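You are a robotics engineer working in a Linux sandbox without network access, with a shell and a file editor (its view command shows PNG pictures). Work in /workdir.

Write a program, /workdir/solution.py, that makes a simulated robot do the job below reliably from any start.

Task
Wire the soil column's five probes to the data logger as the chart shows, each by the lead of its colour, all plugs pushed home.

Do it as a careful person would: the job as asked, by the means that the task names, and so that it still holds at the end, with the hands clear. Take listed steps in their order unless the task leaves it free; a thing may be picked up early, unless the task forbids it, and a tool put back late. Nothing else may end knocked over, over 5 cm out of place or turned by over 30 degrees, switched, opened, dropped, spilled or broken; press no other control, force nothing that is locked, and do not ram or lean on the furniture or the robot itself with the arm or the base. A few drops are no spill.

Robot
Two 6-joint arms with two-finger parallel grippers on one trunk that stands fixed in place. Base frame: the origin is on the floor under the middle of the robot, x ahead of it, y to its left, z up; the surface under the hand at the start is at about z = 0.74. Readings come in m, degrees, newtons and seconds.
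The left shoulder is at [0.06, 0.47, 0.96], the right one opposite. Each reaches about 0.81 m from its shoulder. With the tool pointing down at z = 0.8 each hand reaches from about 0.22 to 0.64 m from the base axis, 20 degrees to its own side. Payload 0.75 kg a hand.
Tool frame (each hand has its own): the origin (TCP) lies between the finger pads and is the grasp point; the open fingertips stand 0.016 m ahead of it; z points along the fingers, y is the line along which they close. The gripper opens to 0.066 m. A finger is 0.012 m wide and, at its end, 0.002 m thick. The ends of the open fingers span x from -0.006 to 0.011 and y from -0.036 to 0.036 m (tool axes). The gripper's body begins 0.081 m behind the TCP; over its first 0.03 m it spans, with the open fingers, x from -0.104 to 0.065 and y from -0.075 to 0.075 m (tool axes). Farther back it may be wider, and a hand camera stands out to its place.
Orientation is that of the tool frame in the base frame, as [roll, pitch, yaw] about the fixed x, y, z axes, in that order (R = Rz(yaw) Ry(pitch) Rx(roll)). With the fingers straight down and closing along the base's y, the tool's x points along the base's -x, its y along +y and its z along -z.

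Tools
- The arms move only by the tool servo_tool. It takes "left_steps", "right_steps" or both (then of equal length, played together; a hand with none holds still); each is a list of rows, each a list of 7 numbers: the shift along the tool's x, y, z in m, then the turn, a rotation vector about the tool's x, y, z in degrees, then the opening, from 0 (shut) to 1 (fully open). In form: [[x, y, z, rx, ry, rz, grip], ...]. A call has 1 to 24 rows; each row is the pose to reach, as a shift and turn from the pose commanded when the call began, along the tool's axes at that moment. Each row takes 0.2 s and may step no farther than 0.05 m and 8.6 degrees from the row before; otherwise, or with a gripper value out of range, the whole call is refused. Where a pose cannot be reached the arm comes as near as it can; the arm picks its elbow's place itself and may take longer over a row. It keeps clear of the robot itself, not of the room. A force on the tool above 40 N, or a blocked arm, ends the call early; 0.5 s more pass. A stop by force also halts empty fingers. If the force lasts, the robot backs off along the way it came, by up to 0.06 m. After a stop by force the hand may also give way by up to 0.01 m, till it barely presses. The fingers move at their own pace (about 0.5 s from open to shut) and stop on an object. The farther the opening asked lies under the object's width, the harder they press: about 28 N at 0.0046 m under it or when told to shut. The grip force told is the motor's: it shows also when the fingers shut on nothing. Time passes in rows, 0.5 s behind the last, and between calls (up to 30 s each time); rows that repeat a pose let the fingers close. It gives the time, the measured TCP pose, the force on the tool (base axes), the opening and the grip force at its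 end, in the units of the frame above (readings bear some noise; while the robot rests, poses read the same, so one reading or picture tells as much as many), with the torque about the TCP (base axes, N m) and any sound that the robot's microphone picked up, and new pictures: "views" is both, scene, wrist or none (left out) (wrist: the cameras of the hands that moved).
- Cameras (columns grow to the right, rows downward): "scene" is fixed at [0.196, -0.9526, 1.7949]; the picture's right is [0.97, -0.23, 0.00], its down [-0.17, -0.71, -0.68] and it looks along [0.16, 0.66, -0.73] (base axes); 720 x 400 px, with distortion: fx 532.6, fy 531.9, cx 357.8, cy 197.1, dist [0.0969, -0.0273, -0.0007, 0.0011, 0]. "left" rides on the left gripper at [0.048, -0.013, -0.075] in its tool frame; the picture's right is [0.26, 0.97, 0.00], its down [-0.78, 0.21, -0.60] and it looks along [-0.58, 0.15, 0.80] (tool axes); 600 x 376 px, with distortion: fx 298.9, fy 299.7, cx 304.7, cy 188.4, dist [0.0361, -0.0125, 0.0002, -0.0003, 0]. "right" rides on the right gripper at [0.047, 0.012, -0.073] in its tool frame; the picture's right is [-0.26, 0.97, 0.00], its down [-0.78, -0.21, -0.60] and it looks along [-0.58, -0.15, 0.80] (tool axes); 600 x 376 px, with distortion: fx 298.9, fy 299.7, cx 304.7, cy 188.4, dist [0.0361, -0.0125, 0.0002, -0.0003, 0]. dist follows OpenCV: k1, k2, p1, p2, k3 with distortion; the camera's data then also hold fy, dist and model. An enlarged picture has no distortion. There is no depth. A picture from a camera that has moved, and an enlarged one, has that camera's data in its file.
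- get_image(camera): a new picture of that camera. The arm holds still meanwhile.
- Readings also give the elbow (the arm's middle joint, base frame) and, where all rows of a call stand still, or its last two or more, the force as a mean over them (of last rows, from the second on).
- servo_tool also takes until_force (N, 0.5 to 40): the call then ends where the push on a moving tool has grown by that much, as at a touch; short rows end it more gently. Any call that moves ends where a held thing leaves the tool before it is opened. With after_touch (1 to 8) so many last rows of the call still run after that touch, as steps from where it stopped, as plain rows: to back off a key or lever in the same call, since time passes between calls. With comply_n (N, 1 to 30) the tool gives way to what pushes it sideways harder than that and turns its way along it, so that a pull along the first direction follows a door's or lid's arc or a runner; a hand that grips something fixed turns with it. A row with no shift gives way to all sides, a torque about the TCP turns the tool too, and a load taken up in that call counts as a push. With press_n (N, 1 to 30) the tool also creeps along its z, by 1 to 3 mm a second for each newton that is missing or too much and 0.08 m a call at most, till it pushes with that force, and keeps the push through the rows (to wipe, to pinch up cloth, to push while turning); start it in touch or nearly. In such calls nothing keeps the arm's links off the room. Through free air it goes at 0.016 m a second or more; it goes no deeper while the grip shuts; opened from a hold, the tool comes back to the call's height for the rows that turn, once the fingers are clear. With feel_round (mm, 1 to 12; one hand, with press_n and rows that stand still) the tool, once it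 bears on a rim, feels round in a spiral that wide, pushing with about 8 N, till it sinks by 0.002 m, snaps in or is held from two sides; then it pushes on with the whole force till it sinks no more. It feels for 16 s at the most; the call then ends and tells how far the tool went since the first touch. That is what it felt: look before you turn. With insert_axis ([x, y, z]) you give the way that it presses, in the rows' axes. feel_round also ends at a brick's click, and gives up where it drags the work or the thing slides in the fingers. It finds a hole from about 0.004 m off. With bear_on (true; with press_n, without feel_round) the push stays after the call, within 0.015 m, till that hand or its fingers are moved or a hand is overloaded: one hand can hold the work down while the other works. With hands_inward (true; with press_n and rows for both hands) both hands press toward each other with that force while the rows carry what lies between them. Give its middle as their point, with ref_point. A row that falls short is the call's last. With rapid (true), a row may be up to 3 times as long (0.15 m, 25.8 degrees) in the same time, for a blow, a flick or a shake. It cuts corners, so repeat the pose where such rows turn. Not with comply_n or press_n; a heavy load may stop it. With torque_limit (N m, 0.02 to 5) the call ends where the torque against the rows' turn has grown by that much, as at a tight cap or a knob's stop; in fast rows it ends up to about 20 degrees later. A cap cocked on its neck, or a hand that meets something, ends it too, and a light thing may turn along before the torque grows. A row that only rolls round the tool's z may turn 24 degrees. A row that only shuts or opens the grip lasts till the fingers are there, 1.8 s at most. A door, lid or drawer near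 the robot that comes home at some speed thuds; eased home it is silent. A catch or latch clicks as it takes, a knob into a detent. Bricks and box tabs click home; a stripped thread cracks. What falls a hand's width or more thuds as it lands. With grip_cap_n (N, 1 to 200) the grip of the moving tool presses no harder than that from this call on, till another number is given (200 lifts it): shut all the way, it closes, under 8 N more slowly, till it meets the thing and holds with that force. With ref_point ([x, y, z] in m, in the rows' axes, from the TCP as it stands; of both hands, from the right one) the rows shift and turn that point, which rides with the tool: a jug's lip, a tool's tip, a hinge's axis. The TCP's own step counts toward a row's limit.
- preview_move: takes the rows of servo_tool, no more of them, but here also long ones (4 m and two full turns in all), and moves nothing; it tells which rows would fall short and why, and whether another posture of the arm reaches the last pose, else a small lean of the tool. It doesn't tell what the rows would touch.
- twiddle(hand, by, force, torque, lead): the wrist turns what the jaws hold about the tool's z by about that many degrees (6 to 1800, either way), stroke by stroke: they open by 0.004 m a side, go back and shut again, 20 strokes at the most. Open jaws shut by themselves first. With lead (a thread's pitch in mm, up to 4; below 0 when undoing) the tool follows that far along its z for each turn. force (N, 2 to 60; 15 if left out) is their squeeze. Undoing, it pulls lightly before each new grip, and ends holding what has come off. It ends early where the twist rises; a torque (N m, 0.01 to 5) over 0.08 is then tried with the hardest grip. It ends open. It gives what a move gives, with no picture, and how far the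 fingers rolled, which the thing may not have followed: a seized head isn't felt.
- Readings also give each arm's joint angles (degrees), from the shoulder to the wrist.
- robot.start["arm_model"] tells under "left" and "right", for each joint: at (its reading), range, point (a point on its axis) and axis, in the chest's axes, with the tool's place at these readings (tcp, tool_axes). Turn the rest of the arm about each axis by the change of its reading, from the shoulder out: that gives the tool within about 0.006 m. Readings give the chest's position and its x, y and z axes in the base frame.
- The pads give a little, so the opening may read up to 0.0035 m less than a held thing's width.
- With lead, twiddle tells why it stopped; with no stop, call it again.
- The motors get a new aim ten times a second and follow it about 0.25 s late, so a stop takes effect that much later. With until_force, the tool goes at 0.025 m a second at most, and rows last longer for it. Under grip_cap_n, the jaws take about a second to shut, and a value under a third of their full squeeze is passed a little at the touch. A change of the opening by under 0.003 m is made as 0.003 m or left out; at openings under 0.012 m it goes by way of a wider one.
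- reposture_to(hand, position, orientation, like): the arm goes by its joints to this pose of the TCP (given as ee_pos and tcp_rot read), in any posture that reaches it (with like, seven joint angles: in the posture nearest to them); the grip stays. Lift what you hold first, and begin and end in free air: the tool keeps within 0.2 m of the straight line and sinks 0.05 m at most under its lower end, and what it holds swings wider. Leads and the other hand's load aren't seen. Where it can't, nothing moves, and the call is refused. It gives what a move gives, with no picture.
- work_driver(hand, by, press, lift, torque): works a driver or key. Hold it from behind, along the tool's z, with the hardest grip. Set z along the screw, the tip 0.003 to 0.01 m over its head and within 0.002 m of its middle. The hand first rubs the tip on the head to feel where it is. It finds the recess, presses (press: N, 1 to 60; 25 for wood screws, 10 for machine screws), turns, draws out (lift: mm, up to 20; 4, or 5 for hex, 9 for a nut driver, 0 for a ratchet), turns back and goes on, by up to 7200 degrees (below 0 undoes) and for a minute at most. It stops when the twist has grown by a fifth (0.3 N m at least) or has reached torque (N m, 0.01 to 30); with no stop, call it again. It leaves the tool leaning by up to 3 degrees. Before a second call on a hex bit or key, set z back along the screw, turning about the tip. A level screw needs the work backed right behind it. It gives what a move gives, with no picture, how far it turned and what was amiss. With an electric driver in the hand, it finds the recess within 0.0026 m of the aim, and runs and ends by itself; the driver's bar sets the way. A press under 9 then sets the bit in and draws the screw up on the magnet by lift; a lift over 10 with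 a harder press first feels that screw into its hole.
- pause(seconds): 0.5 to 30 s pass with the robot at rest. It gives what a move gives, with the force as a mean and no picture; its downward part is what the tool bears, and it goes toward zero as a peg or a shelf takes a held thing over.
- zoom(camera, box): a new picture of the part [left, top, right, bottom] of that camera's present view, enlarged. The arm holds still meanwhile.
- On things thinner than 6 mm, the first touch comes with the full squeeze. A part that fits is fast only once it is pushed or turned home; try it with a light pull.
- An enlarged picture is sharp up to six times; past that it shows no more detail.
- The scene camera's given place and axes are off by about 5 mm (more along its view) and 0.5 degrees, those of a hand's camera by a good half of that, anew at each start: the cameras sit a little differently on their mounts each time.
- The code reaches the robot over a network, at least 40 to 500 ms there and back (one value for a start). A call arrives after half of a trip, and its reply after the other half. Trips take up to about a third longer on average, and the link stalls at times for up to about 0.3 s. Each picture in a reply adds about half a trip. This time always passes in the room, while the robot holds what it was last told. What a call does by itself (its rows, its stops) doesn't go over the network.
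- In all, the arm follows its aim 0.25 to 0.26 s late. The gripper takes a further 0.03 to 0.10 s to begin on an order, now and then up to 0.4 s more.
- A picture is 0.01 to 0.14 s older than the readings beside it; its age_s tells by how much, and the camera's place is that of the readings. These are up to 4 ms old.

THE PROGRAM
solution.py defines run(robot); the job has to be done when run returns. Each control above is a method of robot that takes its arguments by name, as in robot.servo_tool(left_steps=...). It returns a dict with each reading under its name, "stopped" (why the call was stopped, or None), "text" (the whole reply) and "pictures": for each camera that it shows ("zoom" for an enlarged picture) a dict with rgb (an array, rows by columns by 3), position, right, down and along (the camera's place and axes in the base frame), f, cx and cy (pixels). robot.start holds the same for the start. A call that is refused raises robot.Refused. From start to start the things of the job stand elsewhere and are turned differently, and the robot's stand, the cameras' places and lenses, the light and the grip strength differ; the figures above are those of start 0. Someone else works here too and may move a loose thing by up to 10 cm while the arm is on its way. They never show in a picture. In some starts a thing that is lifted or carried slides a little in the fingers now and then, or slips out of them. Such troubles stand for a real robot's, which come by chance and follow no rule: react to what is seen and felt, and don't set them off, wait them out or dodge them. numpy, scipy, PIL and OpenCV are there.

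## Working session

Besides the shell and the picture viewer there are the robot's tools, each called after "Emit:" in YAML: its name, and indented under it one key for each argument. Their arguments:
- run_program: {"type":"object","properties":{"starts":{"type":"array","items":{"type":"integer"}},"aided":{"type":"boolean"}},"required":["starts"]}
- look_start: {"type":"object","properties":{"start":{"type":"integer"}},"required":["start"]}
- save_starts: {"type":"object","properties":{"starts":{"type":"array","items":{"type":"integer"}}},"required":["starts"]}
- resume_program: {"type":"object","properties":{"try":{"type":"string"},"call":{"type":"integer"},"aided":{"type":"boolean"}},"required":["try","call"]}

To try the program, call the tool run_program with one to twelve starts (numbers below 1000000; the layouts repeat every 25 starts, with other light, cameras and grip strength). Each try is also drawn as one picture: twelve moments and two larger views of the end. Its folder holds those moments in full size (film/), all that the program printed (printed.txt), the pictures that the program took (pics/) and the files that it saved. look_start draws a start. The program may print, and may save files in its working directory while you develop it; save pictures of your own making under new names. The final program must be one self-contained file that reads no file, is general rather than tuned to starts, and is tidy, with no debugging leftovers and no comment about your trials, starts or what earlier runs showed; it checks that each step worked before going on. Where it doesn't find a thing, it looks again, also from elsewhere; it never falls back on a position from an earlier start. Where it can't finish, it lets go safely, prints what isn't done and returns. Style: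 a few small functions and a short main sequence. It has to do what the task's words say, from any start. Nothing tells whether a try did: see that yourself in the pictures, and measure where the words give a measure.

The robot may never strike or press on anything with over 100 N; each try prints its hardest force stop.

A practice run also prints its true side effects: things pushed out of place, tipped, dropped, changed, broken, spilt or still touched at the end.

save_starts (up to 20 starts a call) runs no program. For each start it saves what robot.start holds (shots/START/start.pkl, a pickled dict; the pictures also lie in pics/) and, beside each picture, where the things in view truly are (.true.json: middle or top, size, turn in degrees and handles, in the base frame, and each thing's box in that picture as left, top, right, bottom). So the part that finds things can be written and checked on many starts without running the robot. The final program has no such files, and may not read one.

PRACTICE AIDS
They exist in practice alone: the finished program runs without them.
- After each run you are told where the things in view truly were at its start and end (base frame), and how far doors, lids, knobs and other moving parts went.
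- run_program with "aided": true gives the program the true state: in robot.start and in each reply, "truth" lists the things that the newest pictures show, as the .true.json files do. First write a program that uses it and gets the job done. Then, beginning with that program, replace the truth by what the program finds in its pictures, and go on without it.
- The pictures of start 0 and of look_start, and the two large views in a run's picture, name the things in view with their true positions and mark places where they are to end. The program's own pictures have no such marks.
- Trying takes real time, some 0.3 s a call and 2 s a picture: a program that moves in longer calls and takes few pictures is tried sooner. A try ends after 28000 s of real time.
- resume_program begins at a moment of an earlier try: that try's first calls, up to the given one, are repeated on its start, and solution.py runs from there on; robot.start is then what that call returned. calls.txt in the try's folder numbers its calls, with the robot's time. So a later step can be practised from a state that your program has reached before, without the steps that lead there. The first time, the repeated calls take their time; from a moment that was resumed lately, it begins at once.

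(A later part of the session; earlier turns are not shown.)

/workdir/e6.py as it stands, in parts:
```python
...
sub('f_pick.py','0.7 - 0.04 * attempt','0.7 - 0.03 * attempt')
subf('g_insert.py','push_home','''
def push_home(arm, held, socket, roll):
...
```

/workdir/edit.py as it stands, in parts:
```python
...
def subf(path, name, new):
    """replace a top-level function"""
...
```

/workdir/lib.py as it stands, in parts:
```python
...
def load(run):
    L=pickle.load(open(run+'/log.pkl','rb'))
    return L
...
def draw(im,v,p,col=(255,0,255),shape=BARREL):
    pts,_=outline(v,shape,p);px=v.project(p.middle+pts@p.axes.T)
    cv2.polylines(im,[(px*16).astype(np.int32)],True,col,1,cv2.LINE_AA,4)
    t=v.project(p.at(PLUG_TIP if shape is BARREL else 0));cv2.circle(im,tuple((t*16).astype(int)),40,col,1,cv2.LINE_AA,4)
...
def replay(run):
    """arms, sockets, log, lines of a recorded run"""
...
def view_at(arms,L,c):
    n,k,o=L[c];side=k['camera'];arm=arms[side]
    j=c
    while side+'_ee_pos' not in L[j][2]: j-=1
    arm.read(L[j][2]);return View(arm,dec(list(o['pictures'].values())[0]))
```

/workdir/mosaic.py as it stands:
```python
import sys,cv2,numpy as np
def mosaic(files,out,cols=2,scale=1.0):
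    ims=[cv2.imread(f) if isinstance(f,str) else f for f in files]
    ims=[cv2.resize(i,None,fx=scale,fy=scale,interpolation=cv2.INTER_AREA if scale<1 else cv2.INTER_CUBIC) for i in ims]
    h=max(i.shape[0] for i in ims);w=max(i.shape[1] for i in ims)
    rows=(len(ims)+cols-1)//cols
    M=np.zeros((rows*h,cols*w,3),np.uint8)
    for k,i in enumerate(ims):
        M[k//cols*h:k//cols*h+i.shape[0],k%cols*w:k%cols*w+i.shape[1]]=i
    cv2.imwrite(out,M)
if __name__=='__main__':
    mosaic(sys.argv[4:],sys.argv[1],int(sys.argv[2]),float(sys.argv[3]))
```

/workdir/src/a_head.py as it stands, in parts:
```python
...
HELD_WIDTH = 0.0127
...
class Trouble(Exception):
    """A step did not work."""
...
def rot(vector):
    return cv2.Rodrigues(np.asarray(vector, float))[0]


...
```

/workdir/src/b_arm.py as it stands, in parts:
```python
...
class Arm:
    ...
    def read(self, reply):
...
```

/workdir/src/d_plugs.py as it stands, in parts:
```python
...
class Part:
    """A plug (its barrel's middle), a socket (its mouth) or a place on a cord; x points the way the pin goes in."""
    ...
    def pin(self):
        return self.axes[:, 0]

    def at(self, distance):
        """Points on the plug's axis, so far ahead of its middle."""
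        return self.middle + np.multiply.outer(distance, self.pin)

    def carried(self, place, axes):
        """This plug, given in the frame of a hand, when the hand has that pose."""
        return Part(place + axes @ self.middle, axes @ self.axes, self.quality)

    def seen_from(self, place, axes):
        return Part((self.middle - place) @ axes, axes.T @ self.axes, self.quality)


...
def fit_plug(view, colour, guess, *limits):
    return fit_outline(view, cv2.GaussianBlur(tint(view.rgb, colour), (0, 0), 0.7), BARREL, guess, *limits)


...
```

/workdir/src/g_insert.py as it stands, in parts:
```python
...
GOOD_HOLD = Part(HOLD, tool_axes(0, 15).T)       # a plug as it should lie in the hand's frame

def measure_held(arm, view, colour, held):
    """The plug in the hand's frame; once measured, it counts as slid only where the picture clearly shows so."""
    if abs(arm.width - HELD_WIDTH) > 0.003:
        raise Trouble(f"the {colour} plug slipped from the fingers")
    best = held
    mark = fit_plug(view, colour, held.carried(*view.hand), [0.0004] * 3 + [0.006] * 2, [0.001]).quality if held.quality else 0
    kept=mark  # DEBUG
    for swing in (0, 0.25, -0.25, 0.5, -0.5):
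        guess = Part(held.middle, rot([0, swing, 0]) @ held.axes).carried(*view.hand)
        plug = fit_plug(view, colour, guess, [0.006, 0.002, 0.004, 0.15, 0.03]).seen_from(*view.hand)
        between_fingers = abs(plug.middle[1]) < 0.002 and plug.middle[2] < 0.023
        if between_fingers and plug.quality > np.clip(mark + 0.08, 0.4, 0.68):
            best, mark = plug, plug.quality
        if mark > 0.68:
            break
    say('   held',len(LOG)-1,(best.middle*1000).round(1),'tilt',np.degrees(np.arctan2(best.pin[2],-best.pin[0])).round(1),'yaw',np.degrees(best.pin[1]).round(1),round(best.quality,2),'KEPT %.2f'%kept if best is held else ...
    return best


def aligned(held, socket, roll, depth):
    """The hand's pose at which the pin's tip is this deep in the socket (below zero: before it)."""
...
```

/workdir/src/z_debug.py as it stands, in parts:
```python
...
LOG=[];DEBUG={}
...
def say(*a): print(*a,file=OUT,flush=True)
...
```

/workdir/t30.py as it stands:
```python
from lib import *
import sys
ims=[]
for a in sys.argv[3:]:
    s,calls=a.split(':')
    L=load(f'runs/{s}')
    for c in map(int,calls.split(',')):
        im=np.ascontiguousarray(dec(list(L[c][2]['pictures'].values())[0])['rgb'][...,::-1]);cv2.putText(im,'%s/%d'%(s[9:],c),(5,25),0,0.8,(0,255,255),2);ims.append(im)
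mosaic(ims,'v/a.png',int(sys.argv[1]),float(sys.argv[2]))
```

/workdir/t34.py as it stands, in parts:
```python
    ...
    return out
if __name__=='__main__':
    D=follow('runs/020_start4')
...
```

View /workdir/v/a.png

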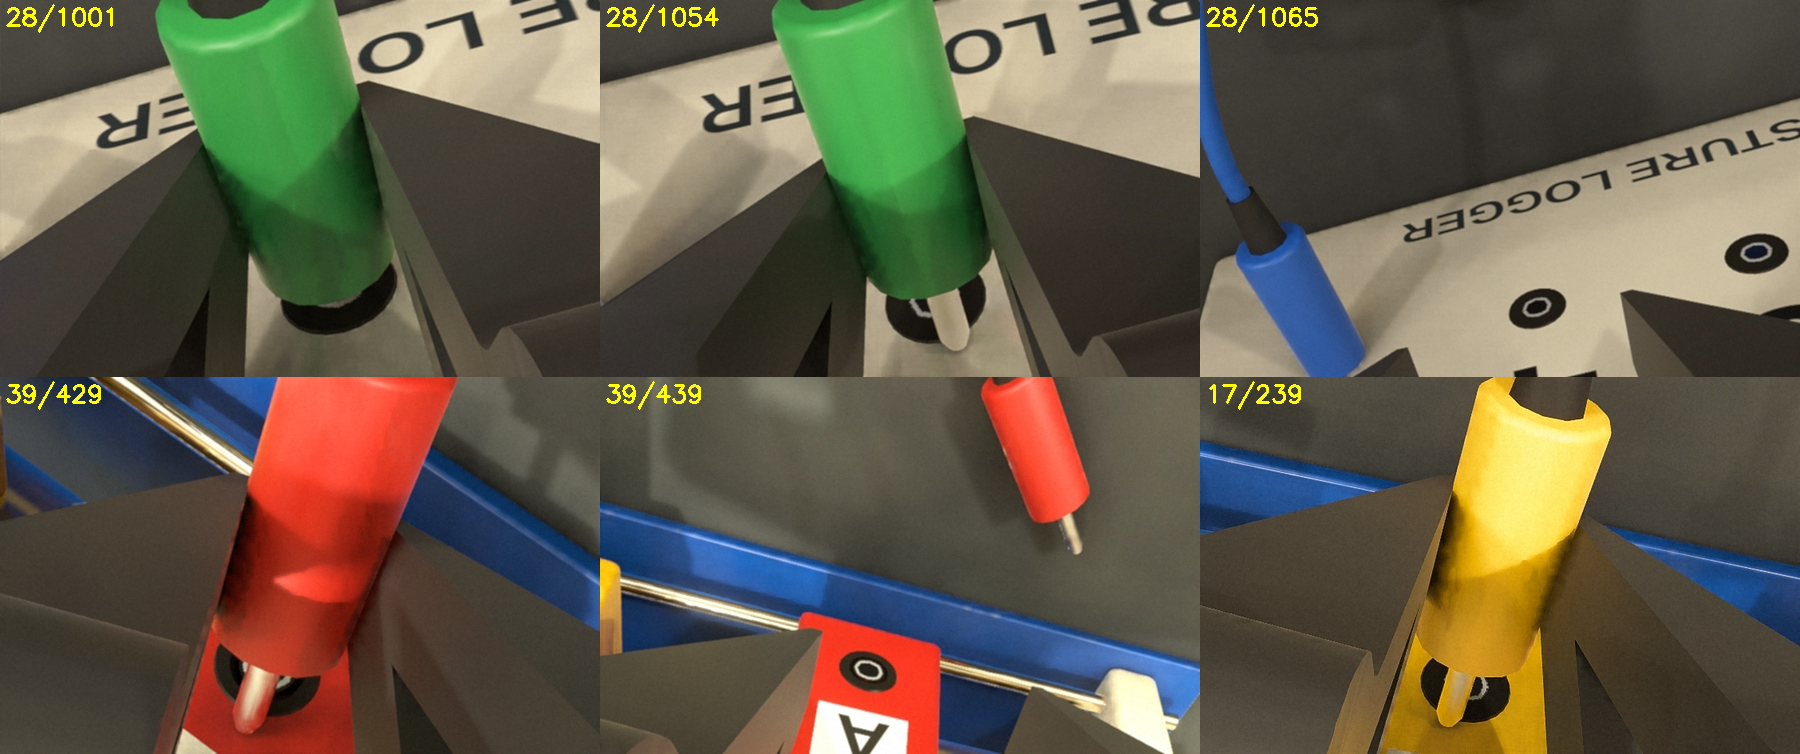

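```bash
cd /workdir; cat > t50.py <<'E'
import glob,re,sys,numpy as np
rows=[]
for f in sorted(sum([glob.glob(a+'/out.txt') for a in sys.argv[1:]],[])):
    ls=open(f).read().split('\n'); held=None; regrip=False
    for i,l in enumerate(ls):
        if l.startswith('   held'):
            m=re.match(r'   held (\d+) \[(.*)\] tilt (\S+) yaw (\S+) (\S+)',l); held=(int(m[1]),*map(float,m[2].split()),float(m[3]),float(m[4]),float(m[5]),'KEPT' in l); regrip=False
        if l.startswith('  regrip'): regrip=True
        if l.startswith('   tip') and not regrip:
            j=i+1
            while ls[j].startswith('   push'): j+=1
            pushes=[re.match(r'   push \d+ (\S+) \[(.*?)\]',x) for x in ls[i+1:j]]
            d=[(float(p[1]),float(p[2].split()[0])) for p in pushes]
            free=max([t for F,t in d if F<=9])
            out='SNAP' if 'SNAP' in ls[j-1] else ''
            for k in range(j,min(j+8,len(ls))):
                if not out and ls[k].startswith('  entered'): out=ls[k].strip()
                if ls[k].startswith('   seat') or ls[k].startswith('  roll'):
                    out+=' '+ls[k].strip()[:22];break
            rows.append((f[5:16],held,free,d[-1],out))
print(len(rows))
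T=np.array([r[1][1:7] for r in rows]); print(np.percentile(T,[2,10,50,90,98],axis=0).round(1))
for r in rows:
    h=r[1]
    if h[4]>19 or h[1]>0.5 or h[4]<8 or h[6]<0.5 or abs(h[5])>2: print(r)
E
python t50.py 'runs/02[356]_*' | cut -c1-170
```

```text
242
[[-4.3 -0.8  9.9  8.2 -1.1  0.5]
 [-3.2 -0.4 10.8 10.3 -0.7  0.7]
 [-1.7  0.1 12.1 14.1 -0.   0.7]
 [-0.5  0.7 14.7 15.6  0.5  0.8]
 [ 0.8  1.1 16.4 22.8  1.2  0.9]]
('023_start13', (466, -0.8, -0.8, 16.4, 31.2, -5.0, 0.64, False), 5.0, (17.0, 25.6), '')
('023_start13', (816, 3.5, -0.6, 11.5, 23.7, -3.2, 0.7, True), 7.9, (28.0, 21.4), ' roll 0')
('023_start13', (1052, 2.2, 0.5, 10.2, 17.1, -1.1, 0.72, False), 9.0, (14.0, 14.8), 'SNAP seat 1074 [-0.5 -0.5 -')
('025_start14', (159, 0.7, 0.9, 15.8, 39.1, 5.1, 0.64, True), 6.3, (17.0, 22.3), 'entered 24.8 [ 4.5 14.9] roll 0')
('025_start18', (335, -3.2, 0.4, 16.9, 5.3, 0.0, 0.7, True), 7.2, (29.0, 10.6), 'entered 10.2 [ 0.2 -0. ] seat 370 [7.5 7.3 7.  ')
('026_start27', (669, -3.5, -0.1, 12.5, 12.3, -0.9, 0.48, True), 11.0, (17.0, 15.7), 'SNAP seat 694 [-0.7 -1.  -1')
('026_start27', (1168, 0.8, -0.2, 11.4, 22.8, -0.8, 0.73, False), 10.9, (15.0, 15.4), 'SNAP seat 1193 [-0.5 -0.7 -')
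('026_start28', (631, -4.7, 1.0, 12.2, 4.4, -0.4, 0.69, True), 10.4, (16.0, 15.7), 'SNAP seat 657 [-0.2 -0.7 -0')
('026_start28', (1024, 2.3, -0.6, 14.1, 22.8, -2.3, 0.72, False), 7.5, (29.0, 9.2), 'entered 10.7 [ 0.1 -1. ] seat 1065 [] 0.75')
('026_start28', (1294, 0.7, 0.1, 10.4, 16.2, -0.3, 0.66, True), 10.2, (15.0, 15.0), 'SNAP seat 1317 [-0.5 -0.7 -')
('026_start30', (290, 0.9, 0.1, 14.1, 14.3, 0.4, 0.7, False), 10.7, (18.0, 14.5), 'SNAP seat 316 [0.5 0.3 0.  ')
('026_start31', (304, 0.5, 0.3, 9.9, 19.7, -0.2, 0.81, True), 11.1, (19.0, 14.8), 'SNAP seat 334 [-0.5 -0.7 -1')
('026_start31', (771, -0.9, 0.0, 12.0, 15.4, 0.0, 0.0, True), 0.1, (15.0, 0.1), 'entered 0.3 [ 1.1 -1.1] roll 15')
('026_start31', (969, -1.7, 0.0, 12.0, 14.9, 0.0, 0.0, True), -9.1, (15.0, -8.9), 'entered -8.9 [ -0.8 -13.7] roll 30')
('026_start31', (1000, -1.7, 0.0, 12.0, 14.9, 0.0, 0.0, True), -6.8, (15.0, -6.4), 'entered -6.4 [-1.1 -8.3] roll 30')
('026_start31', (1034, -1.7, 0.0, 12.0, 14.9, 0.0, 0.0, True), -4.4, (15.0, -3.9), 'entered -3.7 [-0.8 -5.8]')
('026_start39', (173, -2.1, 0.4, 15.3, 4.7, -0.1, 0.77, True), 11.5, (15.0, 15.4), 'SNAP seat 195 [-0.7 -0.7 -0')
('026_start39', (399, 1.4, 0.5, 13.6, 27.3, 3.1, 0.69, True), 7.1, (29.0, 10.1), 'entered 11.9 [-0.8 -0.6] seat 439 [] 0.57')
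('026_start41', (253, -4.1, 0.5, 14.7, 4.3, -0.4, 0.69, True), 10.3, (29.0, 11.0), 'entered 10.9 [ 0.4 -0.8] seat 281 [6.5 6.3 6.  ')
('026_start41', (808, 0.6, 0.1, 8.9, 20.6, 0.5, 0.72, False), 11.3, (19.0, 16.1), 'SNAP seat 838 [-0.2 -0.5 -0')
```

```bash
cd /workdir; cat lib.py | head -80; grep -E 'held' runs/026_start39/out.txt | sed -n '8,16p'; grep -E 'held' runs/025_start14/out.txt | head -5;  grep -E 'held' runs/025_start17/out.txt | head -9; grep -E 'held (4[3-9].|7[6-9].|8[01].) ' runs/023_start13/out.txt; grep -E 'held (8[56].|9[6-9].) ' runs/026_start28/out.txt
```

```text
import pickle,json,glob,time,numpy as np
src=''.join(open(f).read() for f in sorted(glob.glob('/workdir/src/*.py')))
exec(src)
from mosaic import mosaic
class Fake:
    def __init__(s,start): s.start=start
def load(run):
    L=pickle.load(open(run+'/log.pkl','rb'))
    return L
def dec(p):
    return p if p['rgb'].ndim==3 else {**p,'rgb':cv2.imdecode(p['rgb'],1)}
def draw(im,v,p,col=(255,0,255),shape=BARREL):
    pts,_=outline(v,shape,p);px=v.project(p.middle+pts@p.axes.T)
    cv2.polylines(im,[(px*16).astype(np.int32)],True,col,1,cv2.LINE_AA,4)
    t=v.project(p.at(PLUG_TIP if shape is BARREL else 0));cv2.circle(im,tuple((t*16).astype(int)),40,col,1,cv2.LINE_AA,4)
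import re
def replay(run):
    """arms, sockets, log, lines of a recorded run"""
    L=load(run);lines=open(run+'/out.txt').read().split('\n');arms={};socks={}
    for l in lines:
        if ' cal ' in l:
            side=l.split()[0];a=[np.array(x.split(),float) for x in re.findall(r'\[([^\]]*)\]',l)[:4]]
            arm=Arm(Fake(L[0][2]),side);arm.errors=np.r_[np.radians(a[0]),a[1]/1000,np.radians(a[2])];arms[side]=arm
            S=[Part(p,rot([0,0,np.radians(a[3][3])])) for p in socket_row(a[3],SOCKET_PITCH[side])]
            socks[side]=dict(zip(COLOURS,S if side=='left' else [S[i] for i in (1,0,3,4,2)]))
    return arms,socks,L,lines
def view_at(arms,L,c):
    n,k,o=L[c];side=k['camera'];arm=arms[side]
    j=c
    while side+'_ee_pos' not in L[j][2]: j-=1
    arm.read(L[j][2]);return View(arm,dec(list(o['pictures'].values())[0]))
   held 312 [-0.8 -0.  12.2] tilt 13.2 yaw 0.2 0.8 
   held 317 [-0.9 -0.3 11.9] tilt 13.1 yaw 0.3 0.86 
   held 382 [ 1.4  0.5 13.6] tilt 27.3 yaw 3.1 0.69 
   held 391 [ 1.4  0.5 13.6] tilt 27.3 yaw 3.1 0.69 KEPT 0.72
   held 399 [ 1.4  0.5 13.6] tilt 27.3 yaw 3.1 0.69 KEPT 0.48
   held 429 [ 1.4  0.5 13.6] tilt 27.3 yaw 3.1 0.69 KEPT 0.48
   held 505 [-1.8  0.  11.7] tilt 13.6 yaw 0.3 0.73 
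   held 511 [-1.8  0.  11.7] tilt 13.6 yaw 0.3 0.73 KEPT 0.61
   held 516 [-1.8  0.  11.7] tilt 13.6 yaw 0.3 0.73 KEPT 0.59
   held 142 [ 0.7  0.9 15.8] tilt 39.1 yaw 5.1 0.64 
   held 152 [ 0.7  0.9 15.8] tilt 39.1 yaw 5.1 0.64 KEPT 0.47
   held 159 [ 0.7  0.9 15.8] tilt 39.1 yaw 5.1 0.64 KEPT 0.45
   held 185 [-3.2  1.3 17.3] tilt 17.2 yaw 5.7 0.53 
   held 199 [-1.7  1.  10.4] tilt -12.8 yaw 1.6 0.64 
   held 160 [-2.8  0.3 11.8] tilt 14.5 yaw 0.3 0.75 
   held 166 [-2.8  0.5 12.3] tilt 14.1 yaw 0.3 0.7 
   held 173 [-3.4  0.6 13.1] tilt 12.5 yaw 0.0 0.7 
   held 205 [-0.7  1.  15.7] tilt 27.4 yaw 2.1 0.47 
   held 217 [ 0.3  0.9 14.6] tilt 16.2 yaw 2.8 0.7 
   held 222 [ 0.3  0.9 14.6] tilt 16.2 yaw 2.8 0.7 KEPT 0.61
   held 227 [ 0.3  0.9 14.6] tilt 16.2 yaw 2.8 0.7 KEPT 0.62
   held 239 [ 0.3  0.9 14.6] tilt 16.2 yaw 2.8 0.7 KEPT 0.45
   held 288 [-0.4  0.4 11. ] tilt 14.8 yaw 0.7 0.62 
   held 454 [-2.1 -0.1 14.3] tilt 13.7 yaw -0.9 0.72 
   held 461 [-1.7 -0.3 14.7] tilt 20.6 yaw -2.3 0.72 
   held 466 [-0.8 -0.8 16.4] tilt 31.2 yaw -5.0 0.64 
   held 806 [ 3.5 -0.6 11.5] tilt 23.7 yaw -3.2 0.7 
   held 811 [ 3.5 -0.6 11.5] tilt 23.7 yaw -3.2 0.7 KEPT 0.61
   held 816 [ 3.5 -0.6 11.5] tilt 23.7 yaw -3.2 0.7 KEPT 0.62
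   held 862 [-0.7  0.  12. ] tilt 15.2 yaw -0.0 0.0 KEPT 0.00
   held 868 [-6.1 -0.  20.2] tilt 3.3 yaw -2.3 0.41 
   held 964 [-4.2 -0.4 14. ] tilt 10.6 yaw 1.5 0.83 
   held 969 [-4.3 -0.4 14.2] tilt 10.4 yaw 1.3 0.77 
```

```bash
cd /workdir; cat > t51.py <<'E'
from lib import *
cases=[('026_start39',382,'red'),('026_start39',399,'red'),('025_start14',142,'yellow'),('025_start17',217,'yellow'),('026_start28',1010,'green'),('026_start28',1001,'green'),('026_start28',862,None),('026_start31',760,'white'),('023_start13',806,None),('023_start13',466,None),('026_start28',964,'green'),('025_start14',199,'yellow')]
ims=[]
for run,c,col in cases:
    arms,socks,L,lines=replay('runs/'+run)
    if col is None:
        col=[l.split()[2] for l in lines if l.startswith('==') and int(l.split()[3])<c][-1]
    v=view_at(arms,L,c)
    res=[]
    for back in (0,0.006,0.012,-0.006):
        for swing in (0,0.25,-0.25):
            g=Part(GOOD_HOLD.at(-back),rot([0,swing,0])@GOOD_HOLD.axes).carried(*v.hand)
            p=fit_plug(v,col,g,[0.006,0.002,0.004,0.15,0.008]);h=p.seen_from(*v.hand)
            res.append((p.quality,back,swing,(h.middle*1000).round(1),np.degrees(np.arctan2(h.pin[2],-h.pin[0])).round(1),np.degrees(h.pin[1]).round(1),p))
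    res.sort(key=lambda r:-r[0])
    print(run,c,col)
    for r in res[:3]: print('    ',r[:6])
    im=np.ascontiguousarray(v.rgb[...,::-1]);draw(im,v,res[0][-1]);cv2.putText(im,'%s/%d'%(run[9:],c),(5,25),0,0.8,(0,255,255),2);ims.append(im)
mosaic(ims,'v/a.png',4,0.8)
E
python t51.py | sed 's/np.float64//g'
```

```text
026_start39 382 red
     ((0.75), 0.006, 0, array([ 5.6,  0.1, 10.8]), (14.6), (0.3))
     ((0.75), 0.006, -0.25, array([ 5.6,  0.1, 11. ]), (14.2), (0.2))
     ((0.75), 0.012, 0, array([ 5.6,  0.1, 10.8]), (14.6), (0.3))
026_start39 399 red
     ((0.546875), 0.012, -0.25, array([ 5.1, -0.1, 10.9]), (14.1), (0.1))
     ((0.53125), 0.006, 0, array([ 5.1, -0.2, 10.9]), (14.5), (0.1))
     ((0.53125), 0.006, -0.25, array([ 5. , -0.1, 11. ]), (14.0), (0.1))
025_start14 142 yellow
     ((0.5625), 0, 0, array([-2.5,  0.3, 13.3]), (8.1), (0.2))
     ((0.5625), 0, 0.25, array([-2.3,  0.3, 13.1]), (8.8), (0.3))
     ((0.5625), 0, -0.25, array([-2.6,  0.4, 13.7]), (7.2), (0.2))
025_start17 217 yellow
     ((0.6875), 0.006, 0, array([ 1.1,  0.9, 14.9]), (9.0), (0.5))
     ((0.6875), 0.012, 0.25, array([ 4.4,  0.2, 11.2]), (5.1), (0.2))
     ((0.671875), 0.006, -0.25, array([ 1.1,  1. , 15.2]), (7.5), (0.3))
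026_start28 1010 green
     ((0.734375), 0.006, -0.25, array([ 2.5, -0.6, 14.7]), (19.3), (-0.9))
     ((0.71875), 0, -0.25, array([ 2.1, -0.7, 15.2]), (19.5), (-0.9))
     ((0.703125), 0.006, 0, array([ 1.5, -0.7, 15.1]), (22.5), (-1.0))
026_start28 1001 green
     ((0.609375), 0.012, -0.25, array([ 0.2, -0.8, 17.2]), (23.1), (-0.5))
     ((0.59375), 0.006, 0, array([ 0. , -0.8, 17.4]), (23.4), (-0.5))
     ((0.59375), 0.006, 0.25, array([ 0.1, -0.7, 17.1]), (24.0), (-0.6))
026_start28 862 red
     ((0.5625), -0.006, 0.25, array([-15.7,  -0.6,  32.1]), (9.8), (-0.6))
     ((0.53125), 0, 0.25, array([-15.3,  -0.6,  31.6]), (10.0), (-0.6))
     ((0.53125), 0.006, 0, array([-15. ,  -0.5,  31. ]), (9.5), (-0.7))
026_start31 760 white
     ((0.46875), -0.006, 0, array([-15. ,  -0.3,  34.1]), (12.6), (-0.4))
     ((0.453125), 0, 0.25, array([-14.6,  -0.2,  33.4]), (14.5), (-0.5))
     ((0.453125), -0.006, -0.25, array([-14.9,  -0.4,  34.2]), (11.0), (-0.2))
023_start13 806 red
     ((0.671875), 0.006, 0, array([ 4.3, -0.8, 12.1]), (16.4), (-0.9))
     ((0.671875), 0.012, 0, array([ 8. , -0. ,  8.1]), (11.3), (-0.1))
     ((0.65625), 0, -0.25, array([ 4.4, -0.9, 12.2]), (15.2), (-0.8))
023_start13 466 yellow
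     ((0.59375), 0, 0, array([-1.7,  0.2, 12.8]), (14.4), (-0.1))
     ((0.578125), 0, -0.25, array([-1.8,  0.2, 13.1]), (13.9), (-0.1))
     ((0.5625), 0, 0.25, array([-1.5,  0.2, 13.6]), (18.8), (-0.4))
026_start28 964 green
     ((0.796875), -0.006, -0.25, array([-3.7, -0.2, 13. ]), (12.4), (0.6))
     ((0.78125), 0.012, -0.25, array([-3.2, -0.1, 12.1]), (13.8), (0.4))
     ((0.765625), 0, 0, array([-3.3, -0.1, 12.3]), (13.6), (0.5))
025_start14 199 yellow
     ((0.703125), 0, -0.25, array([-1.4,  0.9, 10.3]), (-17.0), (0.4))
     ((0.6875), 0, 0, array([-1.5,  0.9, 10.3]), (-15.6), (0.4))
     ((0.6875), 0, 0.25, array([-1.6,  0.9, 10.3]), (-13.5), (0.4))
```

View /workdir/v/a.png

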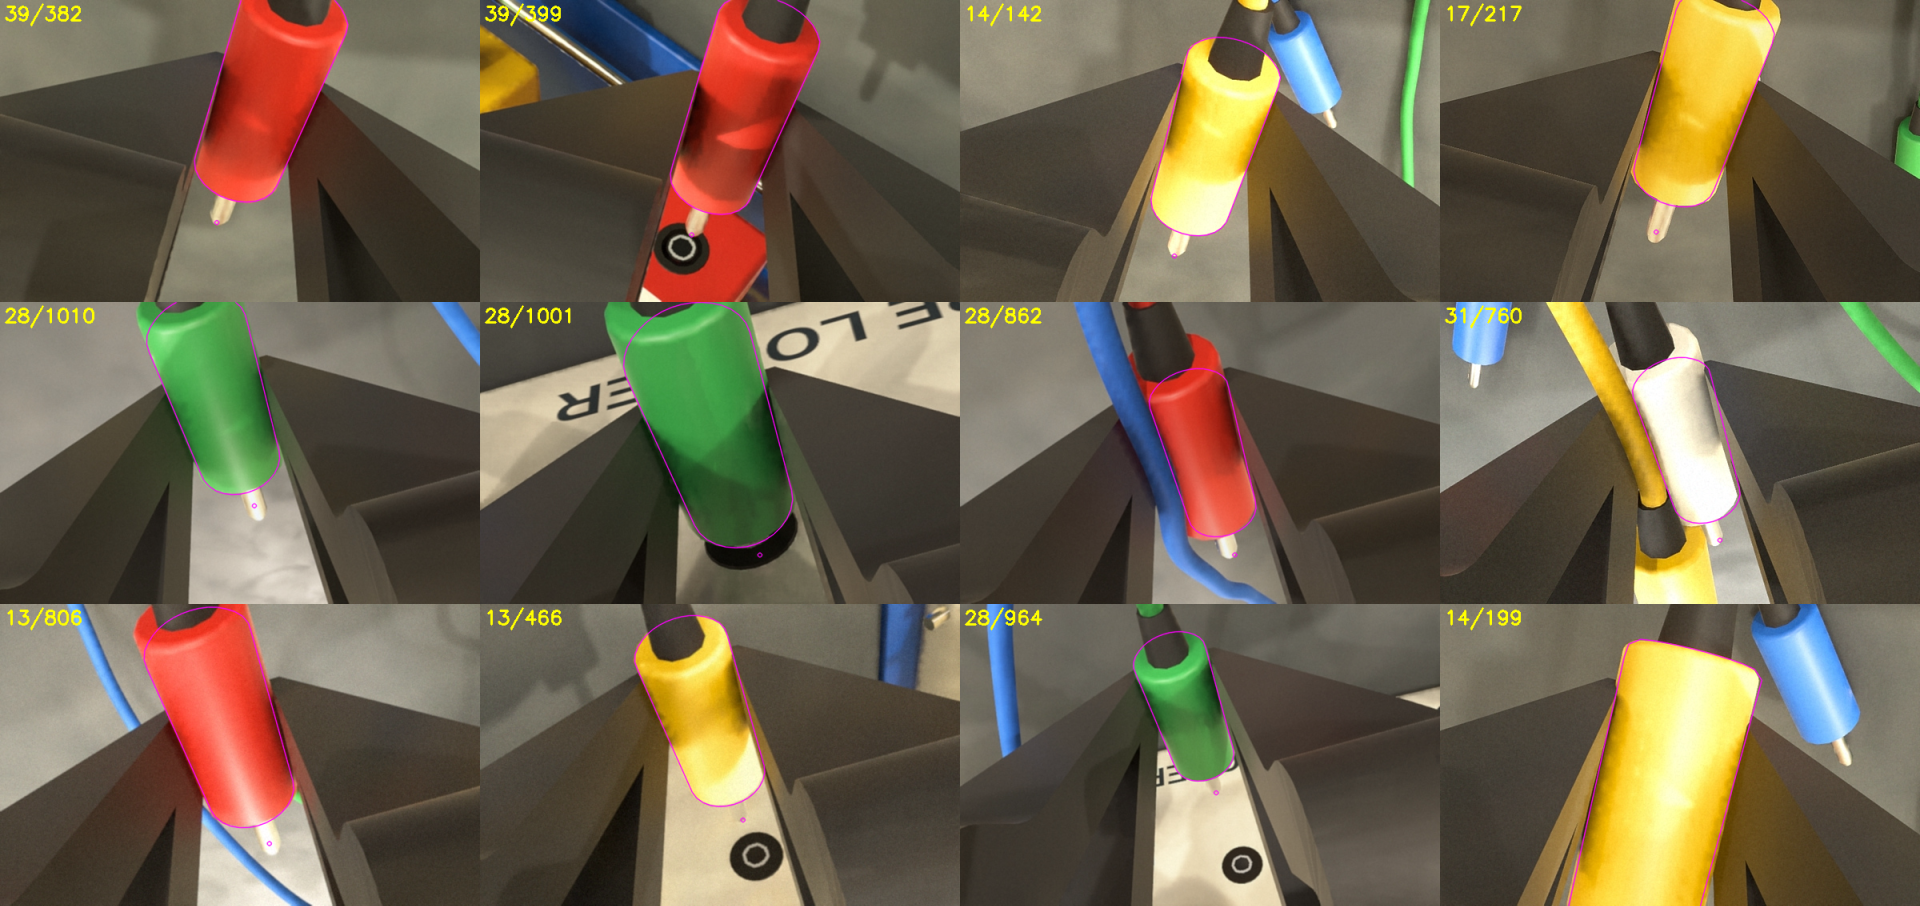

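```bash
cd /workdir; cp -r src src_bak_e5; cat edit.py; python - <<'E'
import sys; sys.path.insert(0,'/workdir')
from edit import *
subf('g_insert','measure_held','''def measure_held(arm, view, colour, held):
    """The plug in the hand's frame; once measured, it counts as slid only where the picture clearly shows so."""
    if abs(arm.width - HELD_WIDTH) > 0.003:
        raise Trouble(f"the {colour} plug slipped from the fingers")
    best = held
    mark = fit_plug(view, colour, held.carried(*view.hand), [0.0004] * 3 + [0.006] * 2, [0.001]).quality if held.quality else 0
    kept=mark  # DEBUG
    for slide, swing in ((0, 0), (0, 0.25), (0, -0.25), (-0.006, 0), (0, 0.5), (0, -0.5)):
        guess = Part(held.at(slide), rot([0, swing, 0]) @ held.axes).carried(*view.hand)
        plug = fit_plug(view, colour, guess, [0.006, 0.002, 0.004, 0.15, 0.03]).seen_from(*view.hand)
        between_fingers = abs(plug.middle[1]) < 0.002 and abs(plug.pin[1]) < 0.028 and plug.middle[2] < 0.023
        if between_fingers and plug.quality > np.clip(mark + 0.08, 0.4, 0.68):
            best, mark = plug, plug.quality
        if mark > 0.68:
            break
    say('   held',len(LOG)-1,(best.middle*1000).round(1),'tilt',np.degrees(np.arctan2(best.pin[2],-best.pin[0])).round(1),'yaw',np.degrees(best.pin[1]).round(1),round(best.quality,2),'KEPT %.2f'%kept if best is held else '')
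    if not best.quality:
        raise Trouble(f"the {colour} plug does not show between the fingers")
    return best
''')
E
cat > t52.py <<'E'
from lib import *
import sys,lib
from multiprocessing import Pool
def one(run):
    arms,socks,L,lines=replay(run);out=[];col=None;msg=[]
    lib.say=lambda *a: None
    for i,l in enumerate(lines):
        if l.startswith('=='): col=l.split()[2]
        if l.startswith('  roll'):
            m=re.match(r'   held (\d+) \[(.*)\] tilt (\S+) yaw (\S+) (\S+)',lines[i-1]);c=int(m[1])
            v=view_at(arms,L,c)
            fate=next((x for x in lines[i:] if 'SNAP' in x or x.startswith(('  entered','TROUBLE'))),'')
            fate='SNAP' if 'SNAP' in fate else fate.strip()
            try:
                h=measure_held(v.arm,v,col,Part(GOOD_HOLD.middle,GOOD_HOLD.axes))
                new=(*(h.middle*1000).round(1),np.degrees(np.arctan2(h.pin[2],-h.pin[0])).round(1),np.degrees(h.pin[1]).round(1),round(h.quality,2))
            except Trouble as t: new=None
            old=(*map(float,m[2].split()),float(m[3]),float(m[4]),float(m[5]))
            out.append((run[5:],c,col,old,new and tuple(map(float,new)),fate))
    return out
if __name__=='__main__':
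    R=sum(Pool(8).map(one,sorted(sum([glob.glob(a) for a in sys.argv[1:]],[]))),[])
    print(len(R))
    for r in R:
        if r[4] is None or np.abs(np.subtract(r[3],r[4]))[[0,2]].max()>2 or abs(r[3][4])>1.5: print(r)
E
nproc; time python t52.py 'runs/02[56]_*'
```

```text
def sub(path, old, new, count=1):
    path='/workdir/src/'+path
    s=open(path).read()
    assert old in s, (path, old)
    open(path,'w').write(s.replace(old,new,count))
def subf(path, name, new):
    """replace a top-level function"""
    import re
    path='/workdir/src/'+path
    s=open(path).read()
    m=re.search(r'^def '+name+r'\(.*?(?=^\S)|^def '+name+r'\(.*\Z',s,re.S|re.M)
    a=s.index('def '+name+'(');m=re.search(r'\n\n\n|\Z',s[a:])
    open(path,'w').write(s[:a]+new.strip('\n')+s[a+m.start():])
2
191
('025_start14', 142, 'yellow', (0.7, 0.9, 15.8, 39.1, 5.1, 0.64), (-2.3, 0.3, 13.1, 8.6, 0.5, 0.56), 'entered 24.8 [ 4.5 14.9]')
('025_start14', 199, 'yellow', (-1.7, 1.0, 10.4, -12.8, 1.6, 0.64), (-1.4, 0.9, 10.2, -15.8, 1.4, 0.69), 'TROUBLE 199 the yellow plug sits badly in the fingers')
('025_start17', 217, 'yellow', (0.3, 0.9, 14.6, 16.2, 2.8, 0.7), (0.3, 0.9, 14.6, 16.2, 2.8, 0.72), 'entered 8.4 [ 0.  -2.1]')
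('025_start17', 687, 'yellow', (-3.0, -0.3, 17.0, -3.4, 0.3, 0.86), (-7.4, -0.9, 20.4, 8.2, -1.3, 0.78), 'TROUBLE 687 the yellow plug sits badly in the fingers')
('026_start25', 149, 'red', (-8.9, 1.5, 22.7, 8.8, 2.1, 0.72), (-1.5, 0.0, 12.0, 15.0, 0.0, 0.0), 'TROUBLE 149 the red plug sits badly in the fingers')
('026_start25', 1113, 'yellow', (-0.7, 0.1, 9.8, 19.9, 1.9, 0.72), (-0.7, 0.1, 9.8, 19.9, 2.0, 0.69), 'SNAP')
('026_start27', 659, 'white', (-3.5, -0.1, 12.5, 12.3, -0.9, 0.48), (-3.1, 0.6, 9.1, 2.6, 0.9, 0.42), 'SNAP')
('026_start28', 1010, 'green', (1.8, -0.6, 14.6, 24.0, -2.4, 0.7), (1.9, -0.6, 14.4, 24.3, -2.4, 0.7), 'entered 10.7 [ 0.1 -1. ]')
('026_start31', 798, 'white', (-2.9, -0.5, 18.7, 11.1, -0.5, 0.42), (-1.8, -0.0, 11.2, 32.5, -2.0, 0.41), 'TROUBLE 798 the white plug sits badly in the fingers')
('026_start33', 630, 'blue', (-0.5, -0.6, 12.9, 0.4, -0.5, 0.81), (-3.6, -0.9, 14.7, 11.3, -2.2, 0.73), 'TROUBLE 630 the blue plug sits badly in the fingers')
('026_start39', 382, 'red', (1.4, 0.5, 13.6, 27.3, 3.1, 0.69), (1.5, 0.5, 13.4, 27.6, 3.2, 0.7), 'entered 11.9 [-0.8 -0.6]')
('026_start39', 637, 'yellow', (-0.0, -0.3, 12.7, -0.1, 0.3, 0.81), (-3.4, -0.7, 14.9, 12.0, -1.9, 0.72), 'TROUBLE 637 the yellow plug sits badly in the fingers')Traceback (most recent call last):
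  File "<stdin>", line 3, in <module>
  File "/workdir/edit.py", line 10, in subf
    s=open(path).read()
      ~~~~^^^^^^
FileNotFoundError: [Errno 2] No such file or directory: '/workdir/src/g_insert'

real	0m8.129s
user	0m14.695s
sys	0m0.818s
```

```bash
cd /workdir; python - <<'E'
import sys; sys.path.insert(0,'/workdir')
from edit import *
subf('g_insert.py','measure_held','''def measure_held(arm, view, colour, held):
    """The plug in the hand's frame; once measured, it counts as slid only where the picture clearly shows so."""
    if abs(arm.width - HELD_WIDTH) > 0.003:
        raise Trouble(f"the {colour} plug slipped from the fingers")
    best = held
    mark = fit_plug(view, colour, held.carried(*view.hand), [0.0004] * 3 + [0.006] * 2, [0.001]).quality if held.quality else 0
    kept=mark  # DEBUG
    for slide, swing in ((0, 0), (0, 0.25), (0, -0.25), (-0.006, 0), (0, 0.5), (0, -0.5), (-0.012, 0)):
        guess = Part(held.at(slide), rot([0, swing, 0]) @ held.axes).carried(*view.hand)
        plug = fit_plug(view, colour, guess, [0.006, 0.002, 0.004, 0.15, 0.03]).seen_from(*view.hand)
        between_fingers = abs(plug.middle[1]) < 0.002 and abs(plug.pin[1]) < 0.028 and plug.middle[2] < 0.023
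        if between_fingers and plug.quality > np.clip(mark + 0.08, 0.4, 0.68):
            best, mark = plug, plug.quality
        if mark > 0.68 and abs(best.pin[1]) < 0.018:
            break
    say('   held',len(LOG)-1,(best.middle*1000).round(1),'tilt',np.degrees(np.arctan2(best.pin[2],-best.pin[0])).round(1),'yaw',np.degrees(best.pin[1]).round(1),round(best.quality,2),'KEPT %.2f'%kept if best is held else '')
    if not best.quality:
        raise Trouble(f"the {colour} plug does not show between the fingers")
    return best
''')
E
time python t52.py 'runs/02[56]_*'
```

```text
191
('025_start14', 142, 'yellow', (0.7, 0.9, 15.8, 39.1, 5.1, 0.64), (-2.3, 0.3, 13.1, 8.6, 0.5, 0.56), 'entered 24.8 [ 4.5 14.9]')
('025_start14', 199, 'yellow', (-1.7, 1.0, 10.4, -12.8, 1.6, 0.64), (-1.4, 0.9, 10.2, -17.2, 1.3, 0.7), 'TROUBLE 199 the yellow plug sits badly in the fingers')
('025_start17', 217, 'yellow', (0.3, 0.9, 14.6, 16.2, 2.8, 0.7), None, 'entered 8.4 [ 0.  -2.1]')
('026_start25', 149, 'red', (-8.9, 1.5, 22.7, 8.8, 2.1, 0.72), None, 'TROUBLE 149 the red plug sits badly in the fingers')
('026_start25', 1113, 'yellow', (-0.7, 0.1, 9.8, 19.9, 1.9, 0.72), None, 'SNAP')
('026_start27', 659, 'white', (-3.5, -0.1, 12.5, 12.3, -0.9, 0.48), (-3.1, 0.6, 9.1, 2.6, 0.9, 0.42), 'SNAP')
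('026_start28', 862, 'red', (-0.7, 0.0, 12.0, 15.2, -0.0, 0.0), None, 'TROUBLE 868 the red plug sits badly in the fingers')
('026_start28', 1010, 'green', (1.8, -0.6, 14.6, 24.0, -2.4, 0.7), None, 'entered 10.7 [ 0.1 -1. ]')
('026_start31', 760, 'white', (-0.9, 0.0, 12.0, 15.4, 0.0, 0.0), None, 'entered 0.3 [ 1.1 -1.1]')
('026_start31', 798, 'white', (-2.9, -0.5, 18.7, 11.1, -0.5, 0.42), None, 'TROUBLE 798 the white plug sits badly in the fingers')
('026_start31', 958, 'yellow', (-1.7, 0.0, 12.0, 14.9, 0.0, 0.0), None, 'entered -8.9 [ -0.8 -13.7]')
('026_start31', 989, 'yellow', (-1.7, 0.0, 12.0, 14.9, 0.0, 0.0), None, 'entered -6.4 [-1.1 -8.3]')
('026_start31', 1023, 'yellow', (-1.7, 0.0, 12.0, 14.9, 0.0, 0.0), None, 'entered -3.7 [-0.8 -5.8]')
('026_start39', 382, 'red', (1.4, 0.5, 13.6, 27.3, 3.1, 0.69), (5.7, 0.1, 10.5, 15.2, 0.6, 0.77), 'entered 11.9 [-0.8 -0.6]')
real	0m9.685s
user	0m17.826s
sys	0m0.903s
```

```bash
cd /workdir; awk '/seat 1065/{p=1} p' runs/026_start28/out.txt | grep -E '^==|TROUBLE|BROKE|drag|cordgrip|  plan|hover|regrip|entered|close|  grip|held' | cut -c1-190
```

```text
== right green 1071 [ 0.5237 -0.2367  0.7464] 28 0.94 {'red': 0.0, 'green': 0.0, 'white': 0.0}
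  close 1077 [([0.521, -0.241, 0.747], 52, -0.01, 0.67)]
  plan (0, 15, -25, 0.021) 0.0
  hover 1087 [ 0.5165 -0.2408  0.7504] -0.0 43.6 0.39
TROUBLE 1087 the green plug has moved
== right green 1094 [ 0.5236 -0.2364  0.7462] 28 0.94 {'red': 0.0, 'green': 0.0, 'white': 0.0}
  close 1100 [([0.522, -0.235, 0.748], 26, -0.56, 0.65)]
  drag 1102 (0, 10, 0, 0.016) plug [ 0.5219 -0.2349  0.7484] cord [ 0.4662 -0.2598  0.7634] spot [ 0.3988 -0.1931  0.7484] 0.0
  cordgrip 0.0011 [-0.5 -0.2  2.1]
== right white 1130 [ 0.338  -0.331   0.7455] -83 0.98 {'red': 0.0, 'white': 0.0, 'green': 0.0}
  close 1133 [([0.337, -0.33, 0.747], -83, -0.0, 0.81)]
  plan (0, 15, 0, 0.028) 0.0
  hover 1139 [ 0.3373 -0.3305  0.7466] -0.01 -82.9 0.84
  grip 0.0127 [-0.0019  0.001   0.0102] [ 3.   4.  11.9]
   held 1151 [-2.   0.1  9.9] tilt 14.7 yaw -0.1 0.72 
   held 1158 [-2.   0.1  9.9] tilt 14.7 yaw -0.1 0.72 KEPT 0.58
   held 1164 [-2.   0.1  9.9] tilt 14.7 yaw -0.1 0.72 KEPT 0.48
== right red 1247 [ 0.4457 -0.2383  0.7464] -76 1.0 {'red': 0.0, 'green': 0.18}
  close 1254 []
  close 1260 [([0.448, -0.24, 0.744], -76, -0.01, 0.89)]
  plan (0, 15, 0, 0.021) 0.0
  hover 1267 [ 0.4466 -0.2426  0.7386] 0.0 -75.4 0.62
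  grip 0.0127 [-0.0001 -0.0024  0.0185] [3.  2.3 2.7]
   held 1281 [ 0.7  0.1 10.4] tilt 16.2 yaw -0.3 0.66 
   held 1287 [ 0.7  0.1 10.4] tilt 16.2 yaw -0.3 0.66 KEPT 0.42
   held 1294 [ 0.7  0.1 10.4] tilt 16.2 yaw -0.3 0.66 KEPT 0.41
== right green 1373 [ 0.5102 -0.095   0.7468] 69 0.61 {'green': 0.29}
  close 1380 []
  close 1386 [([0.5, -0.096, 0.747], 36, -0.01, 0.69)]
  drag 1389 (0, 10, 0, 0.016) plug [ 0.5005 -0.0961  0.7468] cord [ 0.463  -0.1244  0.7469] spot [ 0.4585 -0.1653  0.7468] 0.09
  cordgrip 0.0 [-5.9 -5.4  5.6]
== right green 1459 [ 0.5006 -0.099   0.7461] 78 0.75 {'green': 0.32}
  close 1466 []
  close 1471 [([0.492, -0.099, 0.746], 43, -0.0, 0.61)]
  plan (0, 15, 0, 0.024) 0.18
  hover 1481 [ 0.4913 -0.1025  0.7451] -0.01 35.1 0.25
TROUBLE 1481 the green plug has moved
== right green 1547 [ 0.4996 -0.1011  0.7457] 81 0.69 {'green': 0.32}
  close 1552 []
  close 1559 []
  close 1565 [([0.494, -0.1, 0.746], 55, -0.0, 0.58)]
  plan (0, 22, 0, 0.021) 0.08
  hover 1574 [ 0.4969 -0.1007  0.749 ] -0.38 66.0 0.64
  grip 0.0035 [-0.001  -0.0005  0.0181] [-4.9 -4.9 11.4]
TROUBLE 1580 the fingers did not close on the green plug alone
== right green 1645 [ 0.5129 -0.0953  0.7469] 63 0.72 {'green': 0.32}
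  close 1651 [([0.507, -0.099, 0.747], 52, -0.0, 0.77)]
  plan (0, 15, 0, 0.024) 0.13
  hover 1661 [ 0.508  -0.0992  0.7486] -0.25 52.5 0.84
  grip 0.0126 [-0.0041  0.0015  0.0055] [0.7 0.8 7.1]
TROUBLE 1668 the right arm was stopped
== right green 1719 [ 0.4741 -0.0818  0.7462] -7 0.81 {'green': 0.0}
  close 1723 [([0.47, -0.088, 0.746], 2, -0.01, 0.77)]
  drag 1726 (0, 10, 0, 0.016) plug [ 0.4696 -0.0878  0.7465] cord [ 0.4344 -0.0964  0.7467] spot [ 0.3997 -0.0904  0.7465] 0.0
  cordgrip 0.0061 [-2.1 -3.  12.6]
TROUBLE 1735 the right arm was stopped
```

```bash
cd /workdir; python - <<'E'
import pickle
L=pickle.load(open('/workdir/runs/026_start28/log.pkl','rb'))
print([i for i in range(1060,1400) if L[i][0] in('get_image',)])
E
python t30.py 3 1.0 026_start28:1077,1087,1100,1386,1471,1651
```

```text
[1070, 1077, 1087, 1093, 1100, 1119, 1122, 1129, 1133, 1139, 1196, 1200, 1204, 1208, 1214, 1218, 1226, 1234, 1238, 1243, 1246, 1254, 1260, 1267, 1323, 1327, 1331, 1335, 1343, 1346, 1350, 1355, 1362, 1368, 1372, 1380, 1386]
```

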